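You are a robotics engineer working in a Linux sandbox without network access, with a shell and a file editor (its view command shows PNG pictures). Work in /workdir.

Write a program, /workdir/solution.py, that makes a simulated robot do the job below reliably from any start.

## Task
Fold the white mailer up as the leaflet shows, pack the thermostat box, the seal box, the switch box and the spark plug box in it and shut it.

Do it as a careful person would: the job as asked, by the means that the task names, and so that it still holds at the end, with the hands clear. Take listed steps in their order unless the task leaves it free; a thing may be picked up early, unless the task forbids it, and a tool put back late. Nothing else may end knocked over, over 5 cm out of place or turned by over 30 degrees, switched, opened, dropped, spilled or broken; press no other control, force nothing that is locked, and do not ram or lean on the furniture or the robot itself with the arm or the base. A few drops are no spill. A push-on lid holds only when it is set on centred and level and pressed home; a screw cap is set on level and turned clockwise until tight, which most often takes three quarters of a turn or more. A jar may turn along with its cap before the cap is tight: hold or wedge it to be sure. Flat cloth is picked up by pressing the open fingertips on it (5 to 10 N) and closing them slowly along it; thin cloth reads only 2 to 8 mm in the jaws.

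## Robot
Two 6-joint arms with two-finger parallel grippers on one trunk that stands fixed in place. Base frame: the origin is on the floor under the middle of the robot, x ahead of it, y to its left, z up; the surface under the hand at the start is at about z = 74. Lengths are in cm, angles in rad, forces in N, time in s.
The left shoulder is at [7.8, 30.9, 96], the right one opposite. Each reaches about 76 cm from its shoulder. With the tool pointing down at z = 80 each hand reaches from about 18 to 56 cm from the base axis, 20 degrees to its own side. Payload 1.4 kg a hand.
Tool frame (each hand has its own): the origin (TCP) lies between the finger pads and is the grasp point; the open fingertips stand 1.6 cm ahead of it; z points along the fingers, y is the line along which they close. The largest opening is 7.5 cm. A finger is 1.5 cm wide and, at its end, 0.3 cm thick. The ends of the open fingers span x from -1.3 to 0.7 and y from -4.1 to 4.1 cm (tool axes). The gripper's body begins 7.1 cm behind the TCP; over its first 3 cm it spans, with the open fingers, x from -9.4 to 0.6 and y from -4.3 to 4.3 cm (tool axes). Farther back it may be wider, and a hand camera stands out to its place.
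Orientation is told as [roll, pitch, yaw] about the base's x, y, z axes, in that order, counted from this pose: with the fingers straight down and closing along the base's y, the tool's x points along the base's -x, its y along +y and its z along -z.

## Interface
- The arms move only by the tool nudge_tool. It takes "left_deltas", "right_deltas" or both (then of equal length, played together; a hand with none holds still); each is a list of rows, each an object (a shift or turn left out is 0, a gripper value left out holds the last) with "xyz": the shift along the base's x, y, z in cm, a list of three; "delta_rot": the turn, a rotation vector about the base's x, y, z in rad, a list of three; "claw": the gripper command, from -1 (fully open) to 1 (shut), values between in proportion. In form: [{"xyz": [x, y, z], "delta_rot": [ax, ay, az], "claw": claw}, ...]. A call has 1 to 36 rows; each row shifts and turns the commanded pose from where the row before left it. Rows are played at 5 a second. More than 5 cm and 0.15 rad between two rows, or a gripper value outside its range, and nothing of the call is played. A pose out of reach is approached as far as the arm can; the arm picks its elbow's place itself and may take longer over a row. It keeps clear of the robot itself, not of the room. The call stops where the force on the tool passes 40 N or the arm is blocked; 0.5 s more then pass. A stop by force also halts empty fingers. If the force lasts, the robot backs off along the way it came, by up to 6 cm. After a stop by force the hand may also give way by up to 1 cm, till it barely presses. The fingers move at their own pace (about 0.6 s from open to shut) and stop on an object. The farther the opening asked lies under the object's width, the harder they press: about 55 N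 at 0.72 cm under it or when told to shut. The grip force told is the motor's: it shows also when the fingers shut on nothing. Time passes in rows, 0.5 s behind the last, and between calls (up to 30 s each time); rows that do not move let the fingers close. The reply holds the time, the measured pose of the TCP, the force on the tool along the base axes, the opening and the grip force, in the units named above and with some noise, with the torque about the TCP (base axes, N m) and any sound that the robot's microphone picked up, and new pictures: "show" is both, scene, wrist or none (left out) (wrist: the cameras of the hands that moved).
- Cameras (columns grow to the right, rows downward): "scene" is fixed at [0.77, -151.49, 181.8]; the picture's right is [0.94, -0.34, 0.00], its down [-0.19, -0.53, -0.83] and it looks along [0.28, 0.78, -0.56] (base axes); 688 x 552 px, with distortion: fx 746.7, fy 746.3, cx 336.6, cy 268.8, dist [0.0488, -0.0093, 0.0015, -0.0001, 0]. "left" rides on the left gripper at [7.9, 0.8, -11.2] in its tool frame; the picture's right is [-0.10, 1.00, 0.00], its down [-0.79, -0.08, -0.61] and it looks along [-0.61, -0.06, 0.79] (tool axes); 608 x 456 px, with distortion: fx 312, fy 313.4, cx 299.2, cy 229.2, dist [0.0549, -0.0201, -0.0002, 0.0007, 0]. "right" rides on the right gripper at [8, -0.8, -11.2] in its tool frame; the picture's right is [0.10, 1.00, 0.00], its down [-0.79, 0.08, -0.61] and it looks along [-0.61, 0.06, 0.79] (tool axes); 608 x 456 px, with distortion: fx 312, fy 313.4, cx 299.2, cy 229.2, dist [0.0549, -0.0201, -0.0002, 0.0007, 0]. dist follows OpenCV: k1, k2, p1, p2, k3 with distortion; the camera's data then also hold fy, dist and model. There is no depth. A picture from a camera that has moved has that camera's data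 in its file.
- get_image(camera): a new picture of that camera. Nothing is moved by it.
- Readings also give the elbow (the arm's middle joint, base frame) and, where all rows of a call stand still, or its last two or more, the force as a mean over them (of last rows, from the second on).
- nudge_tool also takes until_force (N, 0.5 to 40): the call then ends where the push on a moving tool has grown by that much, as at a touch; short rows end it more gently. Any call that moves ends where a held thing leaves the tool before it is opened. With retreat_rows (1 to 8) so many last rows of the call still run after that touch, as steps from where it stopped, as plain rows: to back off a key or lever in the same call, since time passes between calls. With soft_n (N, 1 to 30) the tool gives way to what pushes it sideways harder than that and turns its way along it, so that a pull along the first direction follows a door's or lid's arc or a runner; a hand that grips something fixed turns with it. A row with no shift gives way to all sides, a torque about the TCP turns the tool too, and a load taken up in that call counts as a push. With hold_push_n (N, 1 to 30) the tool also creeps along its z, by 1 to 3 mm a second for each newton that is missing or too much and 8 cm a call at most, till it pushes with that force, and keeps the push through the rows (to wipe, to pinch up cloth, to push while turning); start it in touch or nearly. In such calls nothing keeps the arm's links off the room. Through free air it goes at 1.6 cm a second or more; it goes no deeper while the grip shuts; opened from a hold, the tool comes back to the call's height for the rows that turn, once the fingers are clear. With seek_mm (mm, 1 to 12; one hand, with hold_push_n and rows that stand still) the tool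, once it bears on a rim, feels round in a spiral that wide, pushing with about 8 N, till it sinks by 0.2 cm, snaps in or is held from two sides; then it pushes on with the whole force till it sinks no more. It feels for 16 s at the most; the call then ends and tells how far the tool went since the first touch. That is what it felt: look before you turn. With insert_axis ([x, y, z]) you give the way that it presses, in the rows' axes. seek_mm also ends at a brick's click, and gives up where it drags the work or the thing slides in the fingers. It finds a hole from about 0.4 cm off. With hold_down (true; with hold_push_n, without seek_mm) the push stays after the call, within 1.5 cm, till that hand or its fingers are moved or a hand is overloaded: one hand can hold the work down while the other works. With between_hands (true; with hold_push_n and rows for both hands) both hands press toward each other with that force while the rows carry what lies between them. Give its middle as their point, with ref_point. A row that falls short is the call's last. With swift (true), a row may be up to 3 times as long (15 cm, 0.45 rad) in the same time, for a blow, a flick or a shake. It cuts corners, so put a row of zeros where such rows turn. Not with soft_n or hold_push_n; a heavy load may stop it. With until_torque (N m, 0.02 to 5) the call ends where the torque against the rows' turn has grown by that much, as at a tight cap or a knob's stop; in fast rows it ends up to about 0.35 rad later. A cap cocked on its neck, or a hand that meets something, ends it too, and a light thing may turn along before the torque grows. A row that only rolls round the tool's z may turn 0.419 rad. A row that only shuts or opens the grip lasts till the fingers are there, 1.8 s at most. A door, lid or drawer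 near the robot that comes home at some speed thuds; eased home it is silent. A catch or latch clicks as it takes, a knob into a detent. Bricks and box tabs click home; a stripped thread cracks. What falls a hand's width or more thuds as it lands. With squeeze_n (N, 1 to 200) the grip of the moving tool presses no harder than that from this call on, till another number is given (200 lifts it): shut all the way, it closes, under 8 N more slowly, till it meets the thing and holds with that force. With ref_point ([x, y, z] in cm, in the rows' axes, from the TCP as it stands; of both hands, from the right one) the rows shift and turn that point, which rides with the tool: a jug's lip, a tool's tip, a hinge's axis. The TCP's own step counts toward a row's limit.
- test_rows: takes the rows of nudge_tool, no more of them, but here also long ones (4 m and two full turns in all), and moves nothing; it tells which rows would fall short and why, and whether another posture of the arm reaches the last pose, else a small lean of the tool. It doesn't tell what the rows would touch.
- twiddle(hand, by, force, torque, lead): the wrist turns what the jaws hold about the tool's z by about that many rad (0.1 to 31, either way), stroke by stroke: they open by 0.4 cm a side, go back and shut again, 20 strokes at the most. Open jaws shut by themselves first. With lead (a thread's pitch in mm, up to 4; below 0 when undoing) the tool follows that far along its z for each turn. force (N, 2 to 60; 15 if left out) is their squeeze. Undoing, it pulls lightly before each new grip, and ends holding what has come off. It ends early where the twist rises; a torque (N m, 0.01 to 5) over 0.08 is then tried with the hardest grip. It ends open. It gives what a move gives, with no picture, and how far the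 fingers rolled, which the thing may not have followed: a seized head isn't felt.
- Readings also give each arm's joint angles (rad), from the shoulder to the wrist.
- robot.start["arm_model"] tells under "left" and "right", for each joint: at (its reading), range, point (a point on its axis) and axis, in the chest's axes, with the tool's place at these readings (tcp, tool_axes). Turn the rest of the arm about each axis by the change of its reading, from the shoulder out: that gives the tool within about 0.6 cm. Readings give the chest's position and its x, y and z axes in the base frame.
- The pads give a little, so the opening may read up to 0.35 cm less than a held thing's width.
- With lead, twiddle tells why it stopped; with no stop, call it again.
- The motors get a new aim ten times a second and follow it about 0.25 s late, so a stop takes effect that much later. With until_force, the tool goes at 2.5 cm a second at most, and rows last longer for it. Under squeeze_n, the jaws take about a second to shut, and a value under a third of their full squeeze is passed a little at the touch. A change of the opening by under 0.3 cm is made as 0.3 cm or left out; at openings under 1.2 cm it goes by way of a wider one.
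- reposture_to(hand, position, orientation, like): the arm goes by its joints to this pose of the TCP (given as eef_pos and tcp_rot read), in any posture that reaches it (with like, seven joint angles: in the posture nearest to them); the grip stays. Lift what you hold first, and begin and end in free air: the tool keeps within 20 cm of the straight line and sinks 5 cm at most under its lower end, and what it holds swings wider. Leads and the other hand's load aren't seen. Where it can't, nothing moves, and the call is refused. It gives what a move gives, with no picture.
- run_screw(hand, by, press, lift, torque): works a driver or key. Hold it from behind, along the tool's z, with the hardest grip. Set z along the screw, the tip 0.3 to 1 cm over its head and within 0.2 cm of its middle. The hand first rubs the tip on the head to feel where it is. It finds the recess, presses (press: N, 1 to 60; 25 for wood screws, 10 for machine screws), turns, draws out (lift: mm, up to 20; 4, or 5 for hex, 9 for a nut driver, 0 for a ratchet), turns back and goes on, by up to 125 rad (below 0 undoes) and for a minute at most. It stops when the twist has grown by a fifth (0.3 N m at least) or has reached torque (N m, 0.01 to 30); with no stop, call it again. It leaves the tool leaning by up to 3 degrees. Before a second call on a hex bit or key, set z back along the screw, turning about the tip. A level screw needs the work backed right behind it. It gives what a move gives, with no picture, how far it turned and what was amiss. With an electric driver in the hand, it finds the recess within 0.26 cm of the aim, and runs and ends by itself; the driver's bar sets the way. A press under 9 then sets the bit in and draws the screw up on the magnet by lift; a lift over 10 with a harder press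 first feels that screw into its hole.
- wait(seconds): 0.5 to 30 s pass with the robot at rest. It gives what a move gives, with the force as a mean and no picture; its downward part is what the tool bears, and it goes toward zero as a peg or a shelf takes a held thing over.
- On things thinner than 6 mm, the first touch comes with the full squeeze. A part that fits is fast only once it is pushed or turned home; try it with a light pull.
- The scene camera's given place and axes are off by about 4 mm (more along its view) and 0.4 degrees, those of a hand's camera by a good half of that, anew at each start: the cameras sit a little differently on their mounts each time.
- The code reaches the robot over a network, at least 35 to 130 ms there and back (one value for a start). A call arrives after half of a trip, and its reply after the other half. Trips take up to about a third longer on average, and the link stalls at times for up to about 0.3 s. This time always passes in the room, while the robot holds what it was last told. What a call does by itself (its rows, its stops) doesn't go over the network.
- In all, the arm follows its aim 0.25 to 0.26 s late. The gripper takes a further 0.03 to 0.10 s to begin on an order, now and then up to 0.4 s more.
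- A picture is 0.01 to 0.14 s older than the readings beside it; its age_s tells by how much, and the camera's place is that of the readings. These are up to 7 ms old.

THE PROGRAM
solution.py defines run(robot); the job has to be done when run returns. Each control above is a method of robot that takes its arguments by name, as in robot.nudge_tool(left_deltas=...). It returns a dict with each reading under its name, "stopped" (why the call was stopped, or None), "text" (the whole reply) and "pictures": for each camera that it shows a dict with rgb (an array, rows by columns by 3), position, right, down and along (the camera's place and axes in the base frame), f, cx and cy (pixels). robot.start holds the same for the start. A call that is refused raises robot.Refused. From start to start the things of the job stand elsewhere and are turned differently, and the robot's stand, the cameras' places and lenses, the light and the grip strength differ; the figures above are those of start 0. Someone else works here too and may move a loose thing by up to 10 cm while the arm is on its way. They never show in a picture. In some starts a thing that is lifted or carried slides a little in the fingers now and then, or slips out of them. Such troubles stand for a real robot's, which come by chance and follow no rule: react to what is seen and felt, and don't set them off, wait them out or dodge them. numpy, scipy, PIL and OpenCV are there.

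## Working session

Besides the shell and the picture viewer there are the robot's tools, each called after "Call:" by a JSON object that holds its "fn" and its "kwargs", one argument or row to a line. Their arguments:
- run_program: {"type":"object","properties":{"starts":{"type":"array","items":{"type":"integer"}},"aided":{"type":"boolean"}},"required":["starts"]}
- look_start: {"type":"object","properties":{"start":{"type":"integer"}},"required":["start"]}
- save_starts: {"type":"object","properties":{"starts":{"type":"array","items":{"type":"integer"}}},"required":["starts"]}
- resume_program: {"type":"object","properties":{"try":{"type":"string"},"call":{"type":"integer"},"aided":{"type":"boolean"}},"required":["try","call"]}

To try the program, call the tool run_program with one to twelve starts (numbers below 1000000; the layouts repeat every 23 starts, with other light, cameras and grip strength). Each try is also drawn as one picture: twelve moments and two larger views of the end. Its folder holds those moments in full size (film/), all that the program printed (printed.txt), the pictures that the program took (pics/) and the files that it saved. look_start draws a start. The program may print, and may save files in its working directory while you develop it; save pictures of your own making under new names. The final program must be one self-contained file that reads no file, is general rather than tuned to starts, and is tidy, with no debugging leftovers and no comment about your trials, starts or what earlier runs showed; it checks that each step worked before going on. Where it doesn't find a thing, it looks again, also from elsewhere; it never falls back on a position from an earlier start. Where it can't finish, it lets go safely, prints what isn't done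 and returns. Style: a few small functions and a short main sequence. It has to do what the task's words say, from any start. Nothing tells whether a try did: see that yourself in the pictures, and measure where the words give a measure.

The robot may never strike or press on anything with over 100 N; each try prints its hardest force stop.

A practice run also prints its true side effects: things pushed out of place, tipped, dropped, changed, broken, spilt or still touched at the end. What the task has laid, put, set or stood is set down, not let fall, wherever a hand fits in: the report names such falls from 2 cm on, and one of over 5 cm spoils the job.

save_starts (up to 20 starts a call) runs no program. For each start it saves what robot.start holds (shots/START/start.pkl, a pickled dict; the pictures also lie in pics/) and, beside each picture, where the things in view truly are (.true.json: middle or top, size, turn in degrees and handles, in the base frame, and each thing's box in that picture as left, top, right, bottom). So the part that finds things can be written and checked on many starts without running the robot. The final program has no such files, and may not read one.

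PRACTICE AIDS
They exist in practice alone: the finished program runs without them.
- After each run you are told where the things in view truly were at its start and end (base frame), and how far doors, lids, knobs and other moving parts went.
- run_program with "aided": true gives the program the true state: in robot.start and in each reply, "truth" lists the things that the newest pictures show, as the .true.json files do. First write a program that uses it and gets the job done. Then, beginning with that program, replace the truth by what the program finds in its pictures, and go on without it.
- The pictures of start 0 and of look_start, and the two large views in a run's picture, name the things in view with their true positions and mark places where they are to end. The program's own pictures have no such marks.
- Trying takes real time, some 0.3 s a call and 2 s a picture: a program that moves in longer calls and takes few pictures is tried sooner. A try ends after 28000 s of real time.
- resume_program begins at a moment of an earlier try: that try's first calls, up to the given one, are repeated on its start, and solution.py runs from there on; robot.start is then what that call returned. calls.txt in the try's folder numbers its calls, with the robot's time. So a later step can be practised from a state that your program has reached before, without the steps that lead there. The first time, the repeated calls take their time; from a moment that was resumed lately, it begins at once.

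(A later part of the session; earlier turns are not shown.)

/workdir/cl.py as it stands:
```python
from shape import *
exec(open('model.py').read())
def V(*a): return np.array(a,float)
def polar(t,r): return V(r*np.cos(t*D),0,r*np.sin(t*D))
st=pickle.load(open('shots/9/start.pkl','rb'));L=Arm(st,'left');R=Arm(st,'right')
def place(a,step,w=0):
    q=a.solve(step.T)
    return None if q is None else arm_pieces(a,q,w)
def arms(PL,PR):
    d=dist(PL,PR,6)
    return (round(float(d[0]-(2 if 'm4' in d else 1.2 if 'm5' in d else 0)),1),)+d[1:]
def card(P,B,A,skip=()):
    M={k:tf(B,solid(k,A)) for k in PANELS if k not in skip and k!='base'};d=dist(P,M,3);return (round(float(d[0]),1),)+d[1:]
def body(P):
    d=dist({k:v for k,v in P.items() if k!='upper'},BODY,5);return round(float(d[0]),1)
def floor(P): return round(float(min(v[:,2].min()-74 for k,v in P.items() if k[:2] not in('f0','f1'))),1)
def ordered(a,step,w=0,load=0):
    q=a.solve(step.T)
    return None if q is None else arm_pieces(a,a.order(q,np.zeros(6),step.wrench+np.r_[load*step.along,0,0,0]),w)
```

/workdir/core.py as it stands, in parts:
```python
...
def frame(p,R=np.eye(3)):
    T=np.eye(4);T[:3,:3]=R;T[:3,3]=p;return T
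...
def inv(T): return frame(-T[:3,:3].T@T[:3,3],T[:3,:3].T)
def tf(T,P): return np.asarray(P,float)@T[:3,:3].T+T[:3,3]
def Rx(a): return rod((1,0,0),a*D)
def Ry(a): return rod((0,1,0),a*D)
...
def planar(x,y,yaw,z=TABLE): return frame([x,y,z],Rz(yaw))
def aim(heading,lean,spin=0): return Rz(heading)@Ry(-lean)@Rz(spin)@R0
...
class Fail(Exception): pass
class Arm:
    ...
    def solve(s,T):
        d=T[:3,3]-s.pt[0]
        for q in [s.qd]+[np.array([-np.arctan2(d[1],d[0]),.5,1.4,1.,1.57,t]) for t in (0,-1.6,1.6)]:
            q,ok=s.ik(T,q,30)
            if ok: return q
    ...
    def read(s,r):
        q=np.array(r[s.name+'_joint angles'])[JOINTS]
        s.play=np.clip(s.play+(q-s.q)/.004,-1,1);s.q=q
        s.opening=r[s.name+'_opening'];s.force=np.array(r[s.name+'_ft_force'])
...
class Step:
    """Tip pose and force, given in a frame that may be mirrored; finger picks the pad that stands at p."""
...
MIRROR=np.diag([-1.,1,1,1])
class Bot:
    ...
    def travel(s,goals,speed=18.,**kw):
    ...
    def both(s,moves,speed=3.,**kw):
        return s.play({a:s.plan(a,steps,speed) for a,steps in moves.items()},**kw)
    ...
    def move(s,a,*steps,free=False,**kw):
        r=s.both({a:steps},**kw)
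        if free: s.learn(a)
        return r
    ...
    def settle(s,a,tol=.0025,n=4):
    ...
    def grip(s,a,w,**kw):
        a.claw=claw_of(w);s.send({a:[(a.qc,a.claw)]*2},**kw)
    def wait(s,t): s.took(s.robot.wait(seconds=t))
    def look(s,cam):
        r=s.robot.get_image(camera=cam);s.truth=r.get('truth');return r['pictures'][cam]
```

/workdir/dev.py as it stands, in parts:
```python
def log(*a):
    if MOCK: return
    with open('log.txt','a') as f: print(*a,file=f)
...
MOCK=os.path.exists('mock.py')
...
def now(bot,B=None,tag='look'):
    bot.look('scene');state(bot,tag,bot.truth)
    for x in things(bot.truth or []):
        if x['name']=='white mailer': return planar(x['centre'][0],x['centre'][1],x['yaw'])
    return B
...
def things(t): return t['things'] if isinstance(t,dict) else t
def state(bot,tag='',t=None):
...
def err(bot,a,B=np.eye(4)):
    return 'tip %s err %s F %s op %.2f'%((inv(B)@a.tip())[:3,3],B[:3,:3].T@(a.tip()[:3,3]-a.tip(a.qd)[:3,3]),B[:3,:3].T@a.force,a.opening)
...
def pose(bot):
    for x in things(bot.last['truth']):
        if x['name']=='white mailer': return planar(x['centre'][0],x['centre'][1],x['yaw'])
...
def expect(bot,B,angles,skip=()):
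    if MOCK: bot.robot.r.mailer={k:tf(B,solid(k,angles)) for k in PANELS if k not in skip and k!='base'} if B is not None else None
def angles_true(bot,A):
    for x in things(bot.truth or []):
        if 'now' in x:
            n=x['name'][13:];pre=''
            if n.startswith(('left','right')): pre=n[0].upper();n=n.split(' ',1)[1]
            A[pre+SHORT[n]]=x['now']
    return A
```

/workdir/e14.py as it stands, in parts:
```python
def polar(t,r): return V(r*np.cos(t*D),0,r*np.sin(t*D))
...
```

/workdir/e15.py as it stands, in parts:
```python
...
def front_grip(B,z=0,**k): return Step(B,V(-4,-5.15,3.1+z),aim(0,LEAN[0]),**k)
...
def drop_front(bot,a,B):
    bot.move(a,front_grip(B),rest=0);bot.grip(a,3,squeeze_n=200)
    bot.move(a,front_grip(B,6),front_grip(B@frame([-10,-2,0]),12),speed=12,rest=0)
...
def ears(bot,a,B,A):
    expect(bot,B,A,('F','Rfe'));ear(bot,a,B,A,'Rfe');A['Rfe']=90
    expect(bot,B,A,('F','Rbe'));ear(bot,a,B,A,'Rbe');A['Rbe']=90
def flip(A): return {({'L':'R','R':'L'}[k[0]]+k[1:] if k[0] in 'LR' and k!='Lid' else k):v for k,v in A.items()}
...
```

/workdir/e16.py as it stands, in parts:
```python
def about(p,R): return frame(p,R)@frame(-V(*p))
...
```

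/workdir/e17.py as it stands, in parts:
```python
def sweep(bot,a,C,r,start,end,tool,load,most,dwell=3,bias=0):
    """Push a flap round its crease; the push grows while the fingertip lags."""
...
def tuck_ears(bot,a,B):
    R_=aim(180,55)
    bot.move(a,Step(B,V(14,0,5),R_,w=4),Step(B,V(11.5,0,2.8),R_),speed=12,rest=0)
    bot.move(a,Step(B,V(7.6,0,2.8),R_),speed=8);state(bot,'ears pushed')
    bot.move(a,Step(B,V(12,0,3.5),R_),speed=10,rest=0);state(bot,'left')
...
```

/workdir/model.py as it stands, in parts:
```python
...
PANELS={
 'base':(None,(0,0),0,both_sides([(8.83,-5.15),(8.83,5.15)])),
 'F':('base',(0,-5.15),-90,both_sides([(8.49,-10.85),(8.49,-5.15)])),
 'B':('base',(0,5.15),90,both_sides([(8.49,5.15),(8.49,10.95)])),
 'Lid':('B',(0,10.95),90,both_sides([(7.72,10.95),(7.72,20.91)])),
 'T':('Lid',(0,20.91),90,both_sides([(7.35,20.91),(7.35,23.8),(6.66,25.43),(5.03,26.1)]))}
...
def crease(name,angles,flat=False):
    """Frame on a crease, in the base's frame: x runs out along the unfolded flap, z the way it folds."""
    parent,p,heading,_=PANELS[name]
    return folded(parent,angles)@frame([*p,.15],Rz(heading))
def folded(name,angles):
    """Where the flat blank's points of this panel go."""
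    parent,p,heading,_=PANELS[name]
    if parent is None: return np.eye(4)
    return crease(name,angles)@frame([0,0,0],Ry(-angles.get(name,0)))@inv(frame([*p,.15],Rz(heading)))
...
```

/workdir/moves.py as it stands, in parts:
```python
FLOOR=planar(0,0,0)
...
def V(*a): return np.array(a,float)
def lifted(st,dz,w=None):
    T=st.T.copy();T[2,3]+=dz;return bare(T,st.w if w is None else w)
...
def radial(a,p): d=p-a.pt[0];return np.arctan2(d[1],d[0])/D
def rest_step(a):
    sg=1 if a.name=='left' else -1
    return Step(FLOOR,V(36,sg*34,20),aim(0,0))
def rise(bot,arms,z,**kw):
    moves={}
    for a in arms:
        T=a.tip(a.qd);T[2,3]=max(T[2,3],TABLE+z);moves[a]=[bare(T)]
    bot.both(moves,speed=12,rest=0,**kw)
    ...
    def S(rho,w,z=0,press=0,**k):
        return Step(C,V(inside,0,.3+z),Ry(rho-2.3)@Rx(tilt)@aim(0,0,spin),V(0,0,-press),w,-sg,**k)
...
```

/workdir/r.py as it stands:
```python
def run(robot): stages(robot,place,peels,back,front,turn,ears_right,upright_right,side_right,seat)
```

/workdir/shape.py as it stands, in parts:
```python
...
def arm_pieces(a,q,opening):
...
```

```bash
cd /workdir && cat > f1.py <<'EOF'
def refresh(bot,S,tag='look'):
    S['B']=now(bot,S['B'],tag);angles_true(bot,S['A'])
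def sided(bot,S,a):
    return (S['B'],S['A']) if a is bot.R else (S['B']@MIRROR,flip(S['A']))
def wall_grip(B,y=-1,z=2.2,**k): return Step(B,V(8.49,y,z),Rx(30)@aim(180,0,-90),**k)
def seat_wall(bot,a,B):
    for attempt in range(3):
        bot.grip(a,1.5);bot.move(a,wall_grip(B,z=2.6),rest=0)
        bot.grip(a,0,squeeze_n=8);bot.wait(.5)
        r=bot.move(a,wall_grip(B,z=2.2,F=V(0,0,-14),rows=4));state(bot,'press '+err(bot,a,B))
        bot.move(a,wall_grip(B,z=1.8),rest=0)
        if 'click' in r['text'] or MOCK: return
    raise Fail('no click')
def hold_wall(bot,a,B):
    bot.grip(a,1.5);bot.move(a,wall_grip(B));bot.grip(a,0,squeeze_n=40);bot.move(a,wall_grip(B,F=V(0,0,-15),rows=3))
def leave_wall(bot,a,B):
    bot.move(a,wall_grip(B),rest=0);bot.grip(a,2.6,squeeze_n=200)
    bot.move(a,wall_grip(B,-3.5,9),wall_grip(B@frame([3,0,0]),-6,14),speed=10,rest=0)
def seat(bot,L,R,S):
    seat_wall(bot,R,S['B']);S['A'].update(Ro=90,Rt=90,Ri=90,B=89);hold_wall(bot,R,S['B'])
    expect(bot,None,{});drop_front(bot,L,S['B']);refresh(bot,S)
def ears_left(bot,L,R,S):
    B,A=sided(bot,S,L);ears(bot,L,B,A);tuck_ears(bot,L,B);refresh(bot,S)
def roll(bot,a,h,B,A,rest,tipped):
    C=B@crease('Ro',A)@frame([0,-1,0]);expect(bot,B,A,('F','Ro','Rt','Ri','Lo','Lt','Li','Lfe','Lbe'))
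    def tool(lean,tilt): return Rx(tilt)@aim(180,lean,-90)
    bot.travel({a:Step(C,V(17,0,7),tool(58,12),w=0)})
    bot.move(h,rest(),tipped,speed=6);state(bot,'lifted')
    bot.move(a,Step(C,V(15,0,1.2),tool(58,12)),Step(C,V(10.6,0,.8),tool(58,12)),speed=7,free=True);state(bot,'under')
    bot.both({h:[rest(),rest(F=V(0,0,-17),rows=3)],a:[Step(C,V(10.6,0,2.5),tool(58,12))]},speed=5);state(bot,'down')
    if 'truth' in bot.last: B=pose(bot)@np.diag([np.sign(np.linalg.det(B)),1,1,1]);C=B@crease('Ro',A)@frame([0,-1,0])
    def at(p,lean,w,F=(0,0,0),tilt=30): return Step(C,p,tool(lean,tilt),F,w=w,finger=1)
    def go(tag,*steps,**kw): bot.move(a,*steps,rest=0,**kw);state(bot,'%s %.2f %s'%(tag,a.opening,err(bot,a,C)))
    go('up',*[at(polar(t,10.4-u*2.5)-polar(t+90,.4),58-28*u,3.4*u*u,polar(t+90,1),12+18*u) for u,t in zip(np.linspace(0,1,6),np.linspace(25,92,6))],speed=10)
    go('top',*[at(V(0,0,5.81)+polar(t,2.1)-polar(t+90,np.interp(t,(90,180),(.4,.3))),np.interp(t,(90,195),(30,15)),3.3,polar(t+90,3.5)) for t in (110,130,150,170,185,195)],speed=4)
    go('down',at(V(-2.6,0,4),10,3.3,V(1,0,-3)),at(V(-2.8,0,2.4),3,3.3,V(1,0,-1)),at(V(-3,0,1.1),0,3.3),speed=4)
    go('close',at(V(-2.3,0,1.1),0,2.5),at(V(-.8,0,1.1),0,.8),speed=2,squeeze_n=35)
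    bot.grip(a,0,squeeze_n=35);state(bot,'pinch %.2f %s'%(a.opening,err(bot,a,C)))
    seat_wall(bot,a,B)
def side_left(bot,L,R,S):
    B,A=sided(bot,S,L)
    roll(bot,L,R,B,A,lambda **k:wall_grip(B@MIRROR,**k),wall_grip(B@about((-8.8,0,0),Ry(-7.5))@frame([0,0,.3])@MIRROR))
    S['A'].update(Lo=90,Lt=90,Li=90);refresh(bot,S)
    leave_wall(bot,L,S['B']@MIRROR);leave_wall(bot,R,S['B']);expect(bot,S['B'],S['A'])
    bot.travel({a:rest_step(a) for a in (L,R)});refresh(bot,S)
BOX={'thermostat box':(5.6,5.2,2.6),'switch box':(5.8,3.2,2.6),'seal box':(6,4,1.8),'spark plug box':(8.5,2.3,2.3)}
def pack_box(bot,a,B,name,turns,x0,x1,z):
    bot.look('scene');t=[x for x in things(bot.truth or []) if x['name']==name]
    p,yaw=(t[0]['centre'],t[0]['yaw']) if t else {'thermostat box':((33,45.2),165),'switch box':((32.9,-43.9),60),'seal box':((52.8,32.2),-61),'spark plug box':((45.7,-41.7),151)}[name]
    options=[(lean,h) for lean in (15,25,35) for h in sorted(yaw+np.array(turns),key=lambda h:-np.cos((h-radial(a,V(p[0],p[1],0)))*D))]
    for lean,h in options:
        st=Step(FLOOR,V(p[0],p[1],.6),aim(h,lean),w=7.5)
        if a.solve(st.T) is not None and a.solve(lifted(st,9).T) is not None: break
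    else: raise Fail('reach')
    bot.travel({a:lifted(st,8)});bot.move(a,st,speed=7,free=True)
    bot.grip(a,0,squeeze_n=10);w=a.opening;log('box grip',w,name,lean,h)
    rise(bot,[a],9.5)
    at=lambda x,y,z,**k:Step(B,V(x,y,z),aim(180,lean),**k)
    bot.travel({a:at(x0+9,-4,9.5)})
    bot.move(a,at(x0,-2,9.5),at(x0,0,9),at(x0,0,z+1.2),speed=10,free=True);bot.settle(a)
    bot.move(a,at(x1,0,z+1),at(x1,0,z+.55),speed=4);log(err(bot,a,B))
    bot.grip(a,min(7.5,w+1.5),squeeze_n=200)
    bot.move(a,at(x1,0,9),at(x1+6,-5,12),speed=12,rest=0)
def pack(bot,L,R,S):
    for a,*job in ((L,'thermostat box',(0,90,180,270),3.7,3.7,.3),(R,'switch box',(0,180),3.2,3.2,.3),(L,'seal box',(90,270),4.5,4.5,2.9),(R,'spark plug box',(0,180),2.9,2.3,2.9)):
        pack_box(bot,a,sided(bot,S,a)[0],*job);bot.travel({a:rest_step(a)});refresh(bot,S)
def tuck_grip(B,A,d=1.6,T=None,Lid=None,**k):
    A=dict(A,T=A['T'] if T is None else T,Lid=A['Lid'] if Lid is None else Lid)
    return Step(B,tf(folded('T',A),(2.5,20.91+d,.15)),Rx(A['B']-90+A['Lid']+A['T'])@aim(180,28),**k)
def take_tuck(bot,a,B,A):
    expect(bot,B,A,('T',))
    bot.travel({a:tuck_grip(B,A,9,w=5)})
    bot.move(a,tuck_grip(B,A),speed=7,free=True);bot.grip(a,0,squeeze_n=40)
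    bot.move(a,tuck_grip(B,A,F=V(0,0,-10),rows=3));state(bot,'tuck held %.2f'%a.opening)
def leave_tuck(bot,a,B,A):
    bot.move(a,tuck_grip(B,A),rest=0);bot.grip(a,4,squeeze_n=200);bot.move(a,tuck_grip(B,A,9),speed=12,rest=0)
def wing(bot,a,B,A):
    expect(bot,B,A,('T','Rw'))
    C=B@crease('Rw',A)@frame([0,16,0])
    def tool(t): return inv(C)[:3,:3]@B[:3,:3]@aim(np.interp(t,(0,90),(168,130)),62,np.interp(t,(0,90),(14,4)))
    bot.travel({a:Step(B,V(20,2,11),B[:3,:3].T@C[:3,:3]@tool(0),w=0)})
    bot.move(a,Step(C,polar(-22,4.1)+V(5,0,0),tool(0)),Step(C,polar(-22,4.1),tool(0)),speed=8,free=True)
    sweep(bot,a,C,3.7,-22,160,tool,3,25)
    bot.move(a,*[Step(C,polar(t,3.8),tool(t)) for t in (125,100,70)],Step(C,V(9,0,4.5),tool(70)),speed=9,rest=0);state(bot,'back')
def wing_left(bot,L,R,S):
    take_tuck(bot,R,*sided(bot,S,R));refresh(bot,S);wing(bot,L,*sided(bot,S,L));S['A']['Lw']=92
    leave_tuck(bot,R,*sided(bot,S,R));bot.travel({a:rest_step(a) for a in (L,R)});refresh(bot,S)
def wing_right(bot,L,R,S):
    take_tuck(bot,L,*sided(bot,S,L));refresh(bot,S);wing(bot,R,*sided(bot,S,R));S['A']['Rw']=92
    bot.travel({R:rest_step(R)});refresh(bot,S)
def tuck(bot,L,R,S):
    B,A=sided(bot,S,L);expect(bot,B,A,('T','Lid','Rw','Lw'))
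    for ts in ((30,45,60),(75,90,105,118)):
        bot.move(L,*[tuck_grip(B,A,T=t,Lid=-8*t/118,F=V(0,0,-4),M=V(14,0,0)) for t in ts],speed=10);state(bot,'fold')
    bot.wait(2);state(bot,'held')
    A=dict(A,T=68,Lid=0);bot.move(L,tuck_grip(B,A,T=90),tuck_grip(B,A),speed=12);leave_tuck(bot,L,B,A);S['A']['T']=68;refresh(bot,S)
def corner(B,lid,T=114,a=3.,b=2.7,w=None,**k):
    A=dict(B=90,Lid=lid,T=T);p=tf(folded('Lid',A),(2.5,20.91-a,0));q=tf(folded('T',A),(2.5,20.91+b,0));d=p-q
    w=np.linalg.norm(d) if w is None else w
    return Step(B,p,Rx(np.arctan2(d[2],d[1])/D)@aim(180,28),w=w,finger=-1,**k)
def close(bot,L,R,S):
    B,A=sided(bot,S,L);expect(bot,B,A,('T','Lid','Rw','Lw'));R_=aim(180,28)
    top=lambda y,z,w:Step(B,V(2.5,y,z),R_,w=w,finger=-1)
    bot.move(L,top(0,24,5),top(6,21,5),speed=12,free=True)
    bot.move(L,top(6,16,5),top(4.8,14,4.2),speed=4);state(bot,'down')
    for lid in (20,35,50,58,65,71):
        bot.move(L,corner(B,lid),speed=4,squeeze_n=12);state(bot,'lid %d %s'%(lid,err(bot,L,B)))
    bot.move(L,corner(B,72,w=6.5),speed=4,squeeze_n=200);state(bot,'free')
    for lid,P in ((80,1),(90,3),(90,12),(90,0)):
        bot.move(L,corner(B,lid,T=90,w=6.5,F=V(0,0,-P),rows=3),speed=4);state(bot,'press %s'%err(bot,L,B))
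    bot.move(L,lifted(corner(B,90,T=90,w=6.5),9),speed=5);state(bot,'up')
    bot.travel({L:rest_step(L)});bot.wait(5);refresh(bot,S)
EOF
echo "def run(robot): stages(robot,place,peels,back,front,turn,ears_right,upright_right,side_right,seat,ears_left,side_left,pack,wing_left,wing_right,tuck,close)" > r.py
CK=runs/042_start9/ck_side_right.pkl MG=MOCK ./mk moves.py e14.py e15.py e16.py e17.py f1.py r.py
```

```text
call 171
   MOCK ['drop_front:459', 'seat:650'] {'arms': (-1.2, 'f3+1', 'm5')}
   MOCK ['ear:475', 'ears:480', 'ears_left:652'] {'r Lfe': (0.0, 'f1-1'), 'r Lbe': (0.4, 'f0-1'), 'r Lo': (0.0, 'f0-1'), 'r Lt': (0.0, 'f2-1'), 'r Li': (0.0, 'f
   MOCK ['ear:476', 'ears:480', 'ears_left:652'] {'r Lfe': (0.0, 'f1-1'), 'r Lbe': (0.4, 'f0-1'), 'r Lo': (0.0, 'f0-1'), 'r Lt': (0.0, 'f2-1'), 'r Li': (0.0, 'f
   MOCK ['sweep:556', 'ear:477', 'ears:480', 'ears_left:652'] {'r Lfe': (0.0, 'f1-1'), 'r Lbe': (0.4, 'f0-1'), 'r Lo': (0.0, 'f0-1'), 'r Lt': (0.0, 'f2-1'), 'r 
   MOCK ['ear:478', 'ears:480', 'ears_left:652'] {'r Lfe': (0.0, 'f1-1'), 'r Lbe': (0.4, 'f0-1'), 'r Lo': (0.0, 'f0-1'), 'r Lt': (0.0, 'f2-1'), 'r Li': (0.0, 'f
   MOCK ['ear:475', 'ears:481', 'ears_left:652'] {'r Lfe': (0.0, 'f1-1'), 'r Lbe': (0.4, 'f0-1'), 'r Lo': (0.0, 'f0-1'), 'r Lt': (0.0, 'f2-1'), 'r Li': (0.0, 'f
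   MOCK ['ear:476', 'ears:481', 'ears_left:652'] {'r Lfe': (0.0, 'f1-1'), 'r Lbe': (0.4, 'f0-1'), 'r Lo': (0.0, 'f0-1'), 'r Lt': (0.0, 'f2-1'), 'r Li': (0.0, 'f
   MOCK ['sweep:556', 'ear:477', 'ears:481', 'ears_left:652'] {'l Rw': (0.0, 'f3-1'), 'r Lfe': (0.0, 'f1-1'), 'r Lbe': (0.4, 'f0-1'), 'r Lo': (0.0, 'f0-1'), 'r 
   MOCK ['sweep:556', 'ear:477', 'ears:481', 'ears_left:652'] {'l Rw': (0.0, 'f3+1'), 'r Lfe': (0.0, 'f1-1'), 'r Lbe': (0.4, 'f0-1'), 'r Lo': (0.0, 'f0-1'), 'r 
   MOCK ['sweep:556', 'ear:477', 'ears:481', 'ears_left:652'] {'r Lfe': (0.0, 'f1-1'), 'r Lbe': (0.4, 'f0-1'), 'r Lo': (0.0, 'f0-1'), 'r Lt': (0.0, 'f2-1'), 'r 
   MOCK ['sweep:556', 'ear:477', 'ears:481', 'ears_left:652'] {'l Rfe': (0.2, 'f2-1'), 'r Lfe': (0.0, 'f1-1'), 'r Lbe': (0.4, 'f0-1'), 'r Lo': (0.0, 'f0-1'), 'r
   MOCK ['sweep:556', 'ear:477', 'ears:481', 'ears_left:652'] {'r Lfe': (0.0, 'f1-1'), 'r Lbe': (0.4, 'f0-1'), 'r Lo': (0.0, 'f0-1'), 'r Lt': (0.0, 'f2-1'), 'r 
   MOCK ['ear:478', 'ears:481', 'ears_left:652'] {'r Lfe': (0.0, 'f1-1'), 'r Lbe': (0.4, 'f0-1'), 'r Lo': (0.0, 'f0-1'), 'r Lt': (0.0, 'f2-1'), 'r Li': (0.0, 'f
   MOCK ['tuck_ears:609', 'ears_left:652'] {'r Lfe': (0.0, 'f1-1'), 'r Lbe': (0.4, 'f0-1'), 'r Lo': (0.0, 'f0-1'), 'r Lt': (0.0, 'f2-1'), 'r Li': (0.0, 'f0+1')}
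   MOCK ['tuck_ears:610', 'ears_left:652'] {'r Lfe': (0.0, 'f1-1'), 'r Lbe': (0.4, 'f0-1'), 'r Lo': (0.0, 'f0-1'), 'r Lt': (0.0, 'f2-1'), 'r Li': (0.0, 'f0+1'),
   MOCK ['tuck_ears:611', 'ears_left:652'] {'r Lfe': (0.0, 'f1-1'), 'r Lbe': (0.4, 'f0-1'), 'r Lo': (0.0, 'f0-1'), 'r Lt': (0.0, 'f2-1'), 'r Li': (0.0, 'f0+1')}
   MOCK ['pack_box:689', 'pack:695'] {'l T': (0.0, 'm5')}
   MOCK ['pack_box:690', 'pack:695'] {'l T': (0.0, 'm5')}
   MOCK ['grip:186', 'pack_box:691', 'pack:695'] {'l T': (0.0, 'm5')}
   MOCK ['pack_box:692', 'pack:695'] {'l T': (0.1, 'rail')}
   MOCK ['pack_box:689', 'pack:695'] {'r T': (0.0, 'm5')}
   MOCK ['pack_box:690', 'pack:695'] {'r T': (0.0, 'm5')}
   MOCK ['grip:186', 'pack_box:691', 'pack:695'] {'r T': (0.0, 'm5')}
   MOCK ['pack_box:692', 'pack:695'] {'r T': (0.5, 'm5')}
   MOCK ['pack_box:689', 'pack:695'] {'l T': (0.0, 'rail')}
   MOCK ['pack_box:690', 'pack:695'] {'l T': (0.0, 'm5')}
   MOCK ['grip:186', 'pack_box:691', 'pack:695'] {'l T': (0.0, 'm5')}
   MOCK ['pack_box:692', 'pack:695'] {'l T': (0.0, 'rail')}
   MOCK ['pack_box:689', 'pack:695'] {'r T': (0.0, 'rail')}
   MOCK ['pack_box:690', 'pack:695'] {'r T': (0.0, 'm5')}
   MOCK ['grip:186', 'pack_box:691', 'pack:695'] {'r T': (0.0, 'm5')}
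   MOCK ['pack_box:692', 'pack:695'] {'r T': (0.3, 'rail')}
FAIL left out of reach [45.37  2.3  89.62] [ 0.84  0.71  2.48 -1.5   1.93 -1.48]
time 263.4000000000001 calls 131
```

```bash
cd /workdir && cat > t2.py <<'EOF'
from cl import *
for cx in (40,36):
  for lid in (0,-15):
    B=planar(cx,0,-90);A=dict(B=89,F=89,T=12,Lid=lid,Ro=90,Rt=90,Ri=90,Lo=90,Lt=90,Li=90,Rfe=90,Lfe=90,Rbe=90,Lbe=90)
    for x,z in ((3.2,.9),(2.3,3.5)):
      for y in (0,-1):
        o=[]
        for lean in (0,15,25,35,42):
            P=place(R,Step(B,V(x,y,z),aim(180,lean)),5)
            if P is None: o.append(None);continue
            # how far the lid would have to go back for 0.3 clearance
            for back in np.arange(-3,9,.5):
                d=card(P,B@frame([0,back,0]),A,[k for k in PANELS if k not in('T','Lid','Rw','Lw')])
                if d[0]>=.3: break
            o.append((float(back),card(P,B,A,('T','Lid','Rw','Lw'))[0]))
        print(cx,lid,(x,y,z),o)
EOF
python3 t2.py
```

```text
40 0 (3.2, 0, 0.9) [(4.0, 1.0), (4.5, 0.9), (4.5, 0.8), (4.5, 0.5), (3.5, 0.0)]
40 0 (3.2, -1, 0.9) [(3.0, 0.1), (3.5, 0.0), (3.5, 0.0), (3.5, 0.0), (2.5, 0.0)]
40 0 (2.3, 0, 3.5) [(4.0, 1.7), (3.5, 1.7), (3.0, 1.6), (3.5, 1.4), (2.5, 1.3)]
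40 0 (2.3, -1, 3.5) [(3.0, 0.8), (2.5, 0.7), (2.0, 0.6), (2.5, 0.5), (1.5, 0.4)]
40 -15 (3.2, 0, 0.9) [(0.5, 1.0), (1.0, 0.9), (1.0, 0.8), (1.0, 0.5), (0.0, 0.0)]
40 -15 (3.2, -1, 0.9) [(-0.5, 0.1), (-0.5, 0.0), (-0.5, 0.0), (0.0, 0.0), (-1.0, 0.0)]
40 -15 (2.3, 0, 3.5) [(0.0, 1.7), (-0.5, 1.7), (-1.0, 1.6), (-1.0, 1.4), (-0.5, 1.3)]
40 -15 (2.3, -1, 3.5) [(-1.0, 0.8), (-1.5, 0.7), (-2.0, 0.6), (-2.0, 0.5), (-1.5, 0.4)]
36 0 (3.2, 0, 0.9) [(4.0, 1.0), (4.5, 0.9), (4.5, 0.8), (4.5, 0.5), (3.5, 0.0)]
36 0 (3.2, -1, 0.9) [(3.0, 0.1), (3.5, 0.0), (3.5, 0.0), (3.5, 0.0), (2.5, 0.0)]
36 0 (2.3, 0, 3.5) [(3.5, 1.7), (3.5, 1.7), (2.5, 1.6), (3.0, 1.4), (2.0, 1.3)]
36 0 (2.3, -1, 3.5) [(2.5, 0.8), (2.0, 0.7), (1.0, 0.6), (1.5, 0.5), (1.0, 0.4)]
36 -15 (3.2, 0, 0.9) [(0.5, 1.0), (0.5, 0.9), (0.5, 0.8), (0.5, 0.5), (0.0, 0.0)]
36 -15 (3.2, -1, 0.9) [(-0.5, 0.1), (-0.5, 0.0), (-0.5, 0.0), (-0.5, 0.0), (-1.0, 0.0)]
36 -15 (2.3, 0, 3.5) [(-0.5, 1.7), (-1.0, 1.7), (-1.0, 1.6), (-1.0, 1.4), (-0.5, 1.3)]
36 -15 (2.3, -1, 3.5) [(-1.5, 0.8), (-2.0, 0.7), (-2.0, 0.6), (-2.0, 0.5), (-1.5, 0.4)]
```

```bash
cd /workdir && cat > t2.py <<'EOF'
from cl import *
for cx in (40,43):
  B=planar(cx,0,-90)
  for lean in (28,40,50,60):
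    o=[];R.qd=R.at.copy()
    for T in (12,45,70,90,105,118):
        A=dict(B=89,F=89,T=T,Lid=-8*T/118,Ro=90,Rt=90,Ri=90,Lo=90,Lt=90,Li=90,Rfe=90,Lfe=90,Rbe=90,Lbe=90,Rw=92,Lw=92)
        s=Step(B,tf(folded('T',A),(2.5,20.91+1.8,.15)),Rx(A['B']-90+A['Lid']+A['T'])@aim(180,lean))
        q=R.solve(s.T)
        if q is None: o.append(None);continue
        R.qd=q;P=arm_pieces(R,q,.3);o.append((round(q[3],1),round(q[4],1),round(q[5],1),card(P,B,A,('T',))[::2],floor(P),body(P)))
    print(cx,lean);print('   ',*[str(v).replace('np.float64','') for v in o],sep='\n    ')
EOF
python3 t2.py | sed 's/[()]//g'
```

```text
40 28
   
    0.8, 1.3, -1.0, 1.5, 'Lid', 19.7, 5.0
    0.0, 1.6, -1.1, 1.4, 'Lid', 18.2, 5.0
    -0.7, 1.8, -1.2, 1.4, 'Lid', 16.0, 5.0
    -1.4, 1.9, -1.5, 1.4, 'Lid', 12.7, 5.0
    None
    None
40 40
   
    0.6, 1.0, -1.0, 1.4, 'Lid', 19.3, 5.0
    -0.2, 1.3, -1.1, 1.3, 'Lid', 17.9, 5.0
    -0.9, 1.5, -1.3, 1.3, 'Lid', 15.5, 5.0
    None
    None
    None
40 50
   
    0.4, 0.9, -1.0, 1.3, 'Lid', 18.8, 5.0
    -0.3, 1.1, -1.1, 1.3, 'Lid', 17.6, 5.0
    -1.0, 1.2, -1.3, 1.2, 'Lid', 15.0, 5.0
    None
    None
    None
40 60
   
    0.2, 0.7, -1.0, 1.3, 'Lid', 16.0, 5.0
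    -0.5, 0.9, -1.1, 1.2, 'Lid', 15.9, 5.0
    -1.1, 1.0, -1.3, 1.2, 'Lid', 14.5, 5.0
    None
    None
    None
43 28
   
    0.9, 1.2, -1.0, 1.5, 'Lid', 19.7, 5.0
    0.0, 1.6, -1.1, 1.4, 'Lid', 18.2, 5.0
    -0.7, 1.8, -1.3, 1.4, 'Lid', 16.0, 5.0
    -1.4, 1.8, -1.5, 1.4, 'Lid', 12.7, 5.0
    None
    None
43 40
   
    0.7, 1.0, -1.0, 1.4, 'Lid', 19.3, 5.0
    -0.1, 1.3, -1.1, 1.3, 'Lid', 17.9, 5.0
    -0.8, 1.5, -1.3, 1.3, 'Lid', 15.5, 5.0
    -1.5, 1.5, -1.5, 1.3, 'Rw', 12.6, 5.0
    None
    None
43 50
   
    0.5, 0.8, -1.0, 1.3, 'Lid', 18.8, 5.0
    -0.3, 1.1, -1.2, 1.3, 'Lid', 17.6, 5.0
    -0.9, 1.2, -1.3, 1.2, 'Lid', 15.0, 5.0
    -1.5, 1.2, -1.5, 0.5, 'Rw', 12.4, 5.0
    None
    None
43 60
   
    0.3, 0.7, -1.0, 1.3, 'Lid', 16.0, 5.0
    -0.4, 0.8, -1.2, 1.2, 'Lid', 15.9, 5.0
    -1.0, 0.9, -1.3, 1.2, 'Lid', 14.5, 5.0
    -1.5, 1.0, -1.5, 0.2, 'Rw', 12.3, 5.0
    None
    None
```

```bash
cd /workdir && python3 - <<'EOF'
s=open('f1.py').read()
i=s.index("def pack_box");j=s.index("def tuck_grip")
s=s[:i]+'''def pack_box(bot,a,B,name,x0,x1,y,z,along):
    bot.look('scene');t=[x for x in things(bot.truth or []) if x['name']==name]
    p,yaw=(t[0]['centre'],t[0]['yaw']) if t else {'thermostat box':((33,45.2),165),'switch box':((32.9,-43.9),60),'seal box':((52.8,32.2),-61),'spark plug box':((45.7,-41.7),151)}[name]
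    lean=20 if along else 32
    for h in sorted(yaw+V(0,180),key=lambda h:-np.cos((h-radial(a,V(p[0],p[1],0)))*D)):
        st=Step(FLOOR,V(p[0],p[1],.6),aim(h,lean),w=7.5)
        if a.solve(st.T) is not None and a.solve(lifted(st,9).T) is not None: break
    else: raise Fail('reach')
    bot.travel({a:lifted(st,8)});bot.move(a,st,speed=7,free=True)
    bot.grip(a,0,squeeze_n=10);w=a.opening;log('box grip',w,name,lean,h)
    rise(bot,[a],9.5)
    at=lambda x,y,z,**k:Step(B,V(x,y,z),Rx(17)@aim(180,lean) if along else aim(90,lean),**k)
    bot.travel({a:at(x0+9,-4,9.5)})
    bot.move(a,at(x0,-2,9.5),at(x0,y-.5,8),at(x0,y,z+1.4),speed=10,free=True);bot.settle(a)
    bot.move(a,at(x1,y,z+1.2),at(x1,y,z+.55+.3*along),speed=4);log(err(bot,a,B))
    bot.grip(a,w+1.1,squeeze_n=200)
    bot.move(a,at(x1,y-1.5,9),at(x1+6,-6,12),speed=12,rest=0)
def pack(bot,L,R,S):
    for a,*job in ((L,'thermostat box',3.4,3.4,.4,.3,0),(R,'switch box',3,3,.4,.3,0),(L,'seal box',4.4,4.4,.4,2.9,0),(R,'spark plug box',2.9,2.3,0,2.9,1)):
        pack_box(bot,a,sided(bot,S,a)[0],*job);bot.travel({a:rest_step(a)});refresh(bot,S)
        log([(x['name'][:6],tf(inv(S['B']),x['centre']),x['yaw'],x['tilt']) for x in things(bot.truth or []) if x['name']==job[0]])
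'''+s[j:]
s=s.replace("((30,45,60),(75,90,105,118))","((30,45,60),(75,85,94))").replace("Lid=-8*t/118","Lid=-11*t/94").replace("A=dict(A,T=68,Lid=0);bot.move(L,tuck_grip(B,A,T=90),tuck_grip(B,A),speed=12);leave_tuck(bot,L,B,A);S['A']['T']=68","A=dict(A,T=54,Lid=0);bot.move(L,tuck_grip(B,A,T=75),tuck_grip(B,A),speed=12);leave_tuck(bot,L,B,A);S['A']['T']=54")
s=s.replace("expect(bot,None,{});drop_front(bot,L,S['B']);refresh(bot,S)","expect(bot,None,{});B=S['B'];bot.move(L,front_grip(B),rest=0);bot.grip(L,3,squeeze_n=200)\n    bot.move(L,front_grip(B@frame([-3.5,0,0]),5),front_grip(B@frame([-10,-2,0]),12),speed=12,rest=0);refresh(bot,S)")
s=s.replace("bot.move(L,top(0,24,5),top(6,21,5),speed=12,free=True)\n    bot.move(L,top(6,16,5),top(4.8,14,4.2),speed=4);state(bot,'down')",
"""bot.move(L,top(1,24,4.5),top(6.6,20,4.5),speed=12,free=True)
    for st in (top(6.6,16.5,4.5),top(6,15.2,4.2),top(5.2,14.3,3.8),corner(B,10)):
        bot.move(L,st,speed=4,squeeze_n=12);state(bot,'down %s'%err(bot,L,B))""")
open('f1.py','w').write(s)
EOF
CK=runs/042_start9/ck_side_right.pkl MG=MOCK ./mk moves.py e14.py e15.py e16.py e17.py f1.py r.py | grep -v ears_left
```

```text
call 171
   MOCK ['pack_box:690', 'pack:696'] {'l T': (0.2, 'f4-1'), 'l Lid': (0.0, 'f3-1')}
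   MOCK ['pack_box:691', 'pack:696'] {'l Lid': (0.0, 'f3-1')}
   MOCK ['grip:186', 'pack_box:692', 'pack:696'] {'l Lid': (0.0, 'f3-1')}
   MOCK ['pack_box:690', 'pack:696'] {'r T': (0.4, 'f4+1'), 'r Lid': (0.0, 'f3-1')}
   MOCK ['pack_box:691', 'pack:696'] {'r Lid': (0.0, 'f3-1')}
   MOCK ['grip:186', 'pack_box:692', 'pack:696'] {'r Lid': (0.0, 'f3-1')}
   MOCK ['pack_box:690', 'pack:696'] {'l T': (0.0, 'f3-1'), 'l Lid': (0.0, 'f3-1')}
   MOCK ['pack_box:691', 'pack:696'] {'l Lid': (0.0, 'f3-1')}
   MOCK ['grip:186', 'pack_box:692', 'pack:696'] {'l Lid': (0.0, 'f3-1')}
   MOCK ['pack_box:693', 'pack:696'] {'l Lid': (0.3, 'f3-1'), 'l T': (0.2, 'f3-1')}
FAIL left out of reach [42.89  2.3  87.6 ] [ 0.49  1.05  0.62  1.5   0.98 -0.96]
time 276.2 calls 140
```

```bash
cd /workdir && python3 - <<'EOF'
s=open('f1.py').read()
s=s.replace("lean=20 if along else 32","lean=20 if along else 38").replace("V(p[0],p[1],.6),aim(h,lean),w=7.5)\n        if","V(p[0],p[1],.8),aim(h,lean),w=7.5)\n        if").replace("z+.55+.3*along","z+.75+.3*along").replace("z+1.4","z+1.6").replace("z+1.2","z+1.4")
s=s.replace("3.4,3.4,.4,.3","3.4,3.4,.2,.3").replace("3,3,.4,.3","3,3,.2,.3").replace("4.4,4.4,.4,2.9","4.4,4.4,0,2.9")
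s=s.replace("def corner(B,lid,T=114,a=3.,b=2.7,w=None,**k):\n","def corner(B,lid,T=114,b=2.7,w=None,**k):\n    a=np.interp(lid,(10,35),(1.4,3))\n")
s=s.replace("(top(6.6,16.5,4.5),top(6,15.2,4.2),top(5.2,14.3,3.8),corner(B,10))","(top(6.6,16.8,4.5),top(5.6,15.4,4.2),corner(B,10))")
open('f1.py','w').write(s)
EOF
CK=runs/042_start9/ck_side_right.pkl MG=MOCK ./mk moves.py e14.py e15.py e16.py e17.py f1.py r.py | grep -v ears_left
```

```text
call 171
   MOCK ['close:741'] {'l F': (0.0, 'f0-1')}
time 305.99999999999994 calls 153
```

Call:
{"fn": "resume_program", "kwargs": {
  "try": "042_start9",
  "call": 171,
  "aided": true
}}

```text
start 9: the program ran to its end; ended at 332 s after 11 calls; force stops 0; side effects: parcel front is still touched; parcel right side is still touched; parcel right inner is still touched; picture: runs/043_start9/film.png
truly, at the start (base frame, cm): white mailer middle [39.4, -4.5, 74.1], turned -91.0 degrees; thermostat box middle [35.1, 28.5, 75.3], turned 165.0 degrees; white mailer inside top [39.8, -4.5, 74.3], turned -91.0 degrees; seal box middle [52.8, 32.2, 74.9], turned -61.0 degrees; switch box middle [40.7, -30.8, 75.3], turned 60.0 degrees; spark plug box middle [45.7, -41.7, 75.1], turned 151.0 degrees; white mailer right front ear middle [31.3, -15.0, 74.1], turned to -0.0 degrees (shut 90.0, open 0.0); white mailer front wall middle [31.4, -4.3, 74.1], turned to 0.0 degrees (shut 90.0, open 0.0); white mailer right outer wall middle [39.2, -16.2, 74.1], turned to -0.0 degrees (shut 90.0, open 0.0); white mailer right wall top middle [39.1, -19.4, 74.1], turned to -0.0 degrees (shut 90.0, open 0.0); white mailer right inner wall middle [39.0, -22.6, 74.1], turned to -0.0 degrees (shut 90.0, open 0.0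); white mailer right back ear middle [47.1, -15.4, 74.1], turned to 0.0 degrees (shut 90.0, open 0.0); white mailer back wall middle [47.5, -4.7, 74.1], turned to -0.0 degrees (shut 90.0, open 0.0); white mailer left front ear middle [31.8, 6.5, 74.1], turned to -0.0 degrees (shut 90.0, open 0.0); white mailer left outer wall middle [39.7, 7.3, 74.1], turned to -0.0 degrees (shut 90.0, open 0.0); white mailer left wall top middle [39.8, 10.5, 74.1], turned to -0.0 degrees (shut 90.0, open 0.0)
truly, at the end (base frame, cm): white mailer middle [40.5, -0.2, 74.2], turned -90.0 degrees; thermostat box middle [33.0, 45.2, 75.3], turned 165.0 degrees; white mailer inside top [40.9, -0.2, 74.3], turned -90.0 degrees; switch box middle [32.9, -43.9, 75.3], turned 60.0 degrees; spark plug box middle [45.7, -41.7, 75.1], turned 151.0 degrees; white mailer right front ear middle [37.5, -8.7, 76.9], turned to 89.4 degrees (shut 90.0, open 0.0); white mailer right outer wall middle [40.4, -9.0, 77.1], turned to 89.6 degrees (shut 90.0, open 0.0); white mailer right inner wall middle [40.4, -8.4, 77.2], turned to 98.7 degrees (shut 90.0, open 0.0); white mailer right wall top middle [40.4, -8.7, 80.0], turned to 81.8 degrees (shut 90.0, open 0.0); white mailer right back ear middle [43.4, -8.7, 77.0], turned to 89.4 degrees (shut 90.0, open 0.0); white mailer front wall middle [35.3, -0.2, 77.0], turned to 89.4 degrees (shut 90.0, open 0.0); white mailer left front ear middle [35.1, 10.6, 76.9], turned to -6.3 degrees (shut 90.0, open 0.0); white mailer left outer wall middle [40.5, 11.6, 74.2], turned to 0.9 degrees (shut 90.0, open 0.0); white mailer right lid wing middle [45.7, -10.0, 85.0], turned to 1.3 degrees (shut 90.0, open 0.0); white mailer back wall middle [45.7, -0.2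, 77.1], turned to 88.5 degrees (shut 90.0, open 0.0); white mailer left back ear middle [46.8, 10.2, 76.9], turned to -28.5 degrees (shut 90.0, open 0.0)
truly, parts that move: white mailer right front ear turns from 90 (shut) to 0 (open) degrees: -0 at the start, -0 to 116.7 on the way, 89.4 at the end; white mailer front wall turns from 90 (shut) to 0 (open) degrees: 0 at the start, 0 to 89.5 on the way, 89.4 at the end; white mailer right outer wall turns from 90 (shut) to 0 (open) degrees: -0 at the start, -0 to 90.4 on the way, 89.6 at the end; white mailer right wall top turns from 90 (shut) to 0 (open) degrees: -0 at the start, -0 to 99.3 on the way, 81.8 at the end; white mailer right inner wall turns from 90 (shut) to 0 (open) degrees: -0 at the start, -0 to 110.6 on the way, 98.7 at the end; white mailer right back ear turns from 90 (shut) to 0 (open) degrees: 0 at the start, 0 to 113.4 on the way, 89.4 at the end; white mailer back wall turns from 90 (shut) to 0 (open) degrees: -0 at the start, -0 to 91.7 on the way, 88.5 at the end; white mailer left front ear turns from 90 (shut) to 0 (open) degrees: -0 at the start, -6.3 to -0 on the way, -6.3 at the end
FAIL short
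```

```bash
cd /workdir && ./v1 seat | grep -v " goal "
```

```text
# seat
 >> ['heard: click']
press tip [8.55 -1.35 1.28] err [0.03 -0.32 -0.95] F [-1.4 0.6 10.9] op 0.95 [40.5, -0.1] yaw -90.0 B=88 F=89 Lfe=-6 Rbe=89 Rfe=90 Ri=99 Ro=90 Rt=82 Rw=1
 >> ['left hand out of reach, approached as far as the arm can: row 1 (row 1: the arm would meet the other arm; short by 0.5 cm and 0.017 rad)']
FAIL short
```

```bash
cd /workdir && python3 - <<'EOF'
s=open('f1.py').read()
s=s.replace("B=89);hold_wall(bot,R,S['B'])\n","B=89)\n")
s=s.replace("bot.move(L,front_grip(B),rest=0);bot.grip(L,3,squeeze_n=200)\n","bot.move(L,front_grip(B),rest=0);bot.grip(L,3,squeeze_n=200)\n")
s=s.replace("front_grip(B@frame([-10,-2,0]),12),speed=12,rest=0);refresh(bot,S)","front_grip(B@frame([-10,-2,0]),12),speed=12,rest=0);hold_wall(bot,R,B);refresh(bot,S)")
open('f1.py','w').write(s)
EOF
CK=runs/042_start9/ck_side_right.pkl ./mk moves.py e14.py e15.py e16.py e17.py f1.py r.py
```

```text
call 171
time 305.99999999999994 calls 153
```

Call:
{"fn": "resume_program", "kwargs": {
  "try": "042_start9",
  "call": 171,
  "aided": true
}}

```text
start 9: the program ran to its end; ended at 328 s after 7 calls; force stops 0; side effects: parcel front is still touched; parcel right side is still touched; parcel right inner is still touched; picture: runs/044_start9/film.png
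truly, at the start (base frame, cm): white mailer middle [39.4, -4.5, 74.1], turned -91.0 degrees; thermostat box middle [35.1, 28.5, 75.3], turned 165.0 degrees; white mailer inside top [39.8, -4.5, 74.3], turned -91.0 degrees; seal box middle [52.8, 32.2, 74.9], turned -61.0 degrees; switch box middle [40.7, -30.8, 75.3], turned 60.0 degrees; spark plug box middle [45.7, -41.7, 75.1], turned 151.0 degrees; white mailer right front ear middle [31.3, -15.0, 74.1], turned to -0.0 degrees (shut 90.0, open 0.0); white mailer front wall middle [31.4, -4.3, 74.1], turned to 0.0 degrees (shut 90.0, open 0.0); white mailer right outer wall middle [39.2, -16.2, 74.1], turned to -0.0 degrees (shut 90.0, open 0.0); white mailer right wall top middle [39.1, -19.4, 74.1], turned to -0.0 degrees (shut 90.0, open 0.0); white mailer right inner wall middle [39.0, -22.6, 74.1], turned to -0.0 degrees (shut 90.0, open 0.0); white mailer right back ear middle [47.1, -15.4, 74.1], turned to 0.0 degrees (shut 90.0, open 0.0); white mailer back wall middle [47.5, -4.7, 74.1], turned to -0.0 degrees (shut 90.0, open 0.0); white mailer left front ear middle [31.8, 6.5, 74.1], turned to -0.0 degrees (shut 90.0, open 0.0); white mailer left outer wall middle [39.7, 7.3, 74.1], turned to -0.0 degrees (shut 90.0, open 0.0); white mailer left wall top middle [39.8, 10.5, 74.1], turned to -0.0 degrees (shut 90.0, open 0.0)
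truly, at the end (base frame, cm): white mailer middle [40.7, -0.2, 74.2], turned -90.0 degrees; thermostat box middle [33.0, 45.2, 75.3], turned 165.0 degrees; white mailer inside top [41.1, -0.2, 74.4], turned -90.0 degrees; switch box middle [32.9, -43.9, 75.3], turned 60.0 degrees; spark plug box middle [45.7, -41.7, 75.1], turned 151.0 degrees; white mailer right front ear middle [37.7, -8.8, 77.0], turned to 89.5 degrees (shut 90.0, open 0.0); white mailer right outer wall middle [40.7, -9.1, 77.1], turned to 89.7 degrees (shut 90.0, open 0.0); white mailer right inner wall middle [40.7, -8.4, 77.3], turned to 98.8 degrees (shut 90.0, open 0.0); white mailer right wall top middle [40.7, -8.8, 80.0], turned to 81.6 degrees (shut 90.0, open 0.0); white mailer right back ear middle [43.6, -8.8, 77.0], turned to 89.5 degrees (shut 90.0, open 0.0); white mailer front wall middle [35.5, -0.2, 77.1], turned to 89.4 degrees (shut 90.0, open 0.0); white mailer left front ear middle [35.3, 10.5, 77.0], turned to -6.3 degrees (shut 90.0, open 0.0); white mailer left outer wall middle [40.7, 11.5, 74.3], turned to 0.9 degrees (shut 90.0, open 0.0); white mailer right lid wing middle [46.0, -10.1, 85.0], turned to 1.3 degrees (shut 90.0, open 0.0); white mailer back wall middle [45.9, -0.3, 77.1], turned to 88.3 degrees (shut 90.0, open 0.0); white mailer left back ear middle [47.0, 10.2, 77.0], turned to -28.5 degrees (shut 90.0, open 0.0)
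truly, parts that move: white mailer right front ear turns from 90 (shut) to 0 (open) degrees: -0 at the start, -0 to 89.5 on the way, 89.5 at the end; white mailer front wall turns from 90 (shut) to 0 (open) degrees: 0 at the start, 0 to 89.4 on the way, 89.4 at the end; white mailer right outer wall turns from 90 (shut) to 0 (open) degrees: -0 at the start, -0 to 90 on the way, 89.7 at the end; white mailer right wall top turns from 90 (shut) to 0 (open) degrees: -0 at the start, -0 to 81.6 on the way, 81.6 at the end; white mailer right inner wall turns from 90 (shut) to 0 (open) degrees: -0 at the start, -0 to 110.6 on the way, 98.8 at the end; white mailer right back ear turns from 90 (shut) to 0 (open) degrees: 0 at the start, 0 to 89.5 on the way, 89.5 at the end; white mailer back wall turns from 90 (shut) to 0 (open) degrees: -0 at the start, -0 to 88.3 on the way, 88.3 at the end; white mailer left front ear turns from 90 (shut) to 0 (open) degrees: -0 at the start, -6.3 to -0 on the way, -6.3 at the end
FAIL short
```

```bash
cd /workdir && ./v1 seat | grep -v " goal "
```

```text
# seat
 >> ['heard: click']
press tip [8.53 -1.26 1.49] err [-0. -0.24 -0.74] F [-0.2 0.9 13.] op 0.94 [40.5, -0.1] yaw -90.0 B=88 F=89 Lbe=-28 Lfe=-6 Rbe=89 Rfe=90 Ri=99 Ro=90 Rt=82 Rw=1
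 >> ['left hand out of reach, approached as far as the arm can: row 2 (row 2: the arm would meet the other arm; short by 2.1 cm and 0.07 rad)']
FAIL short
```

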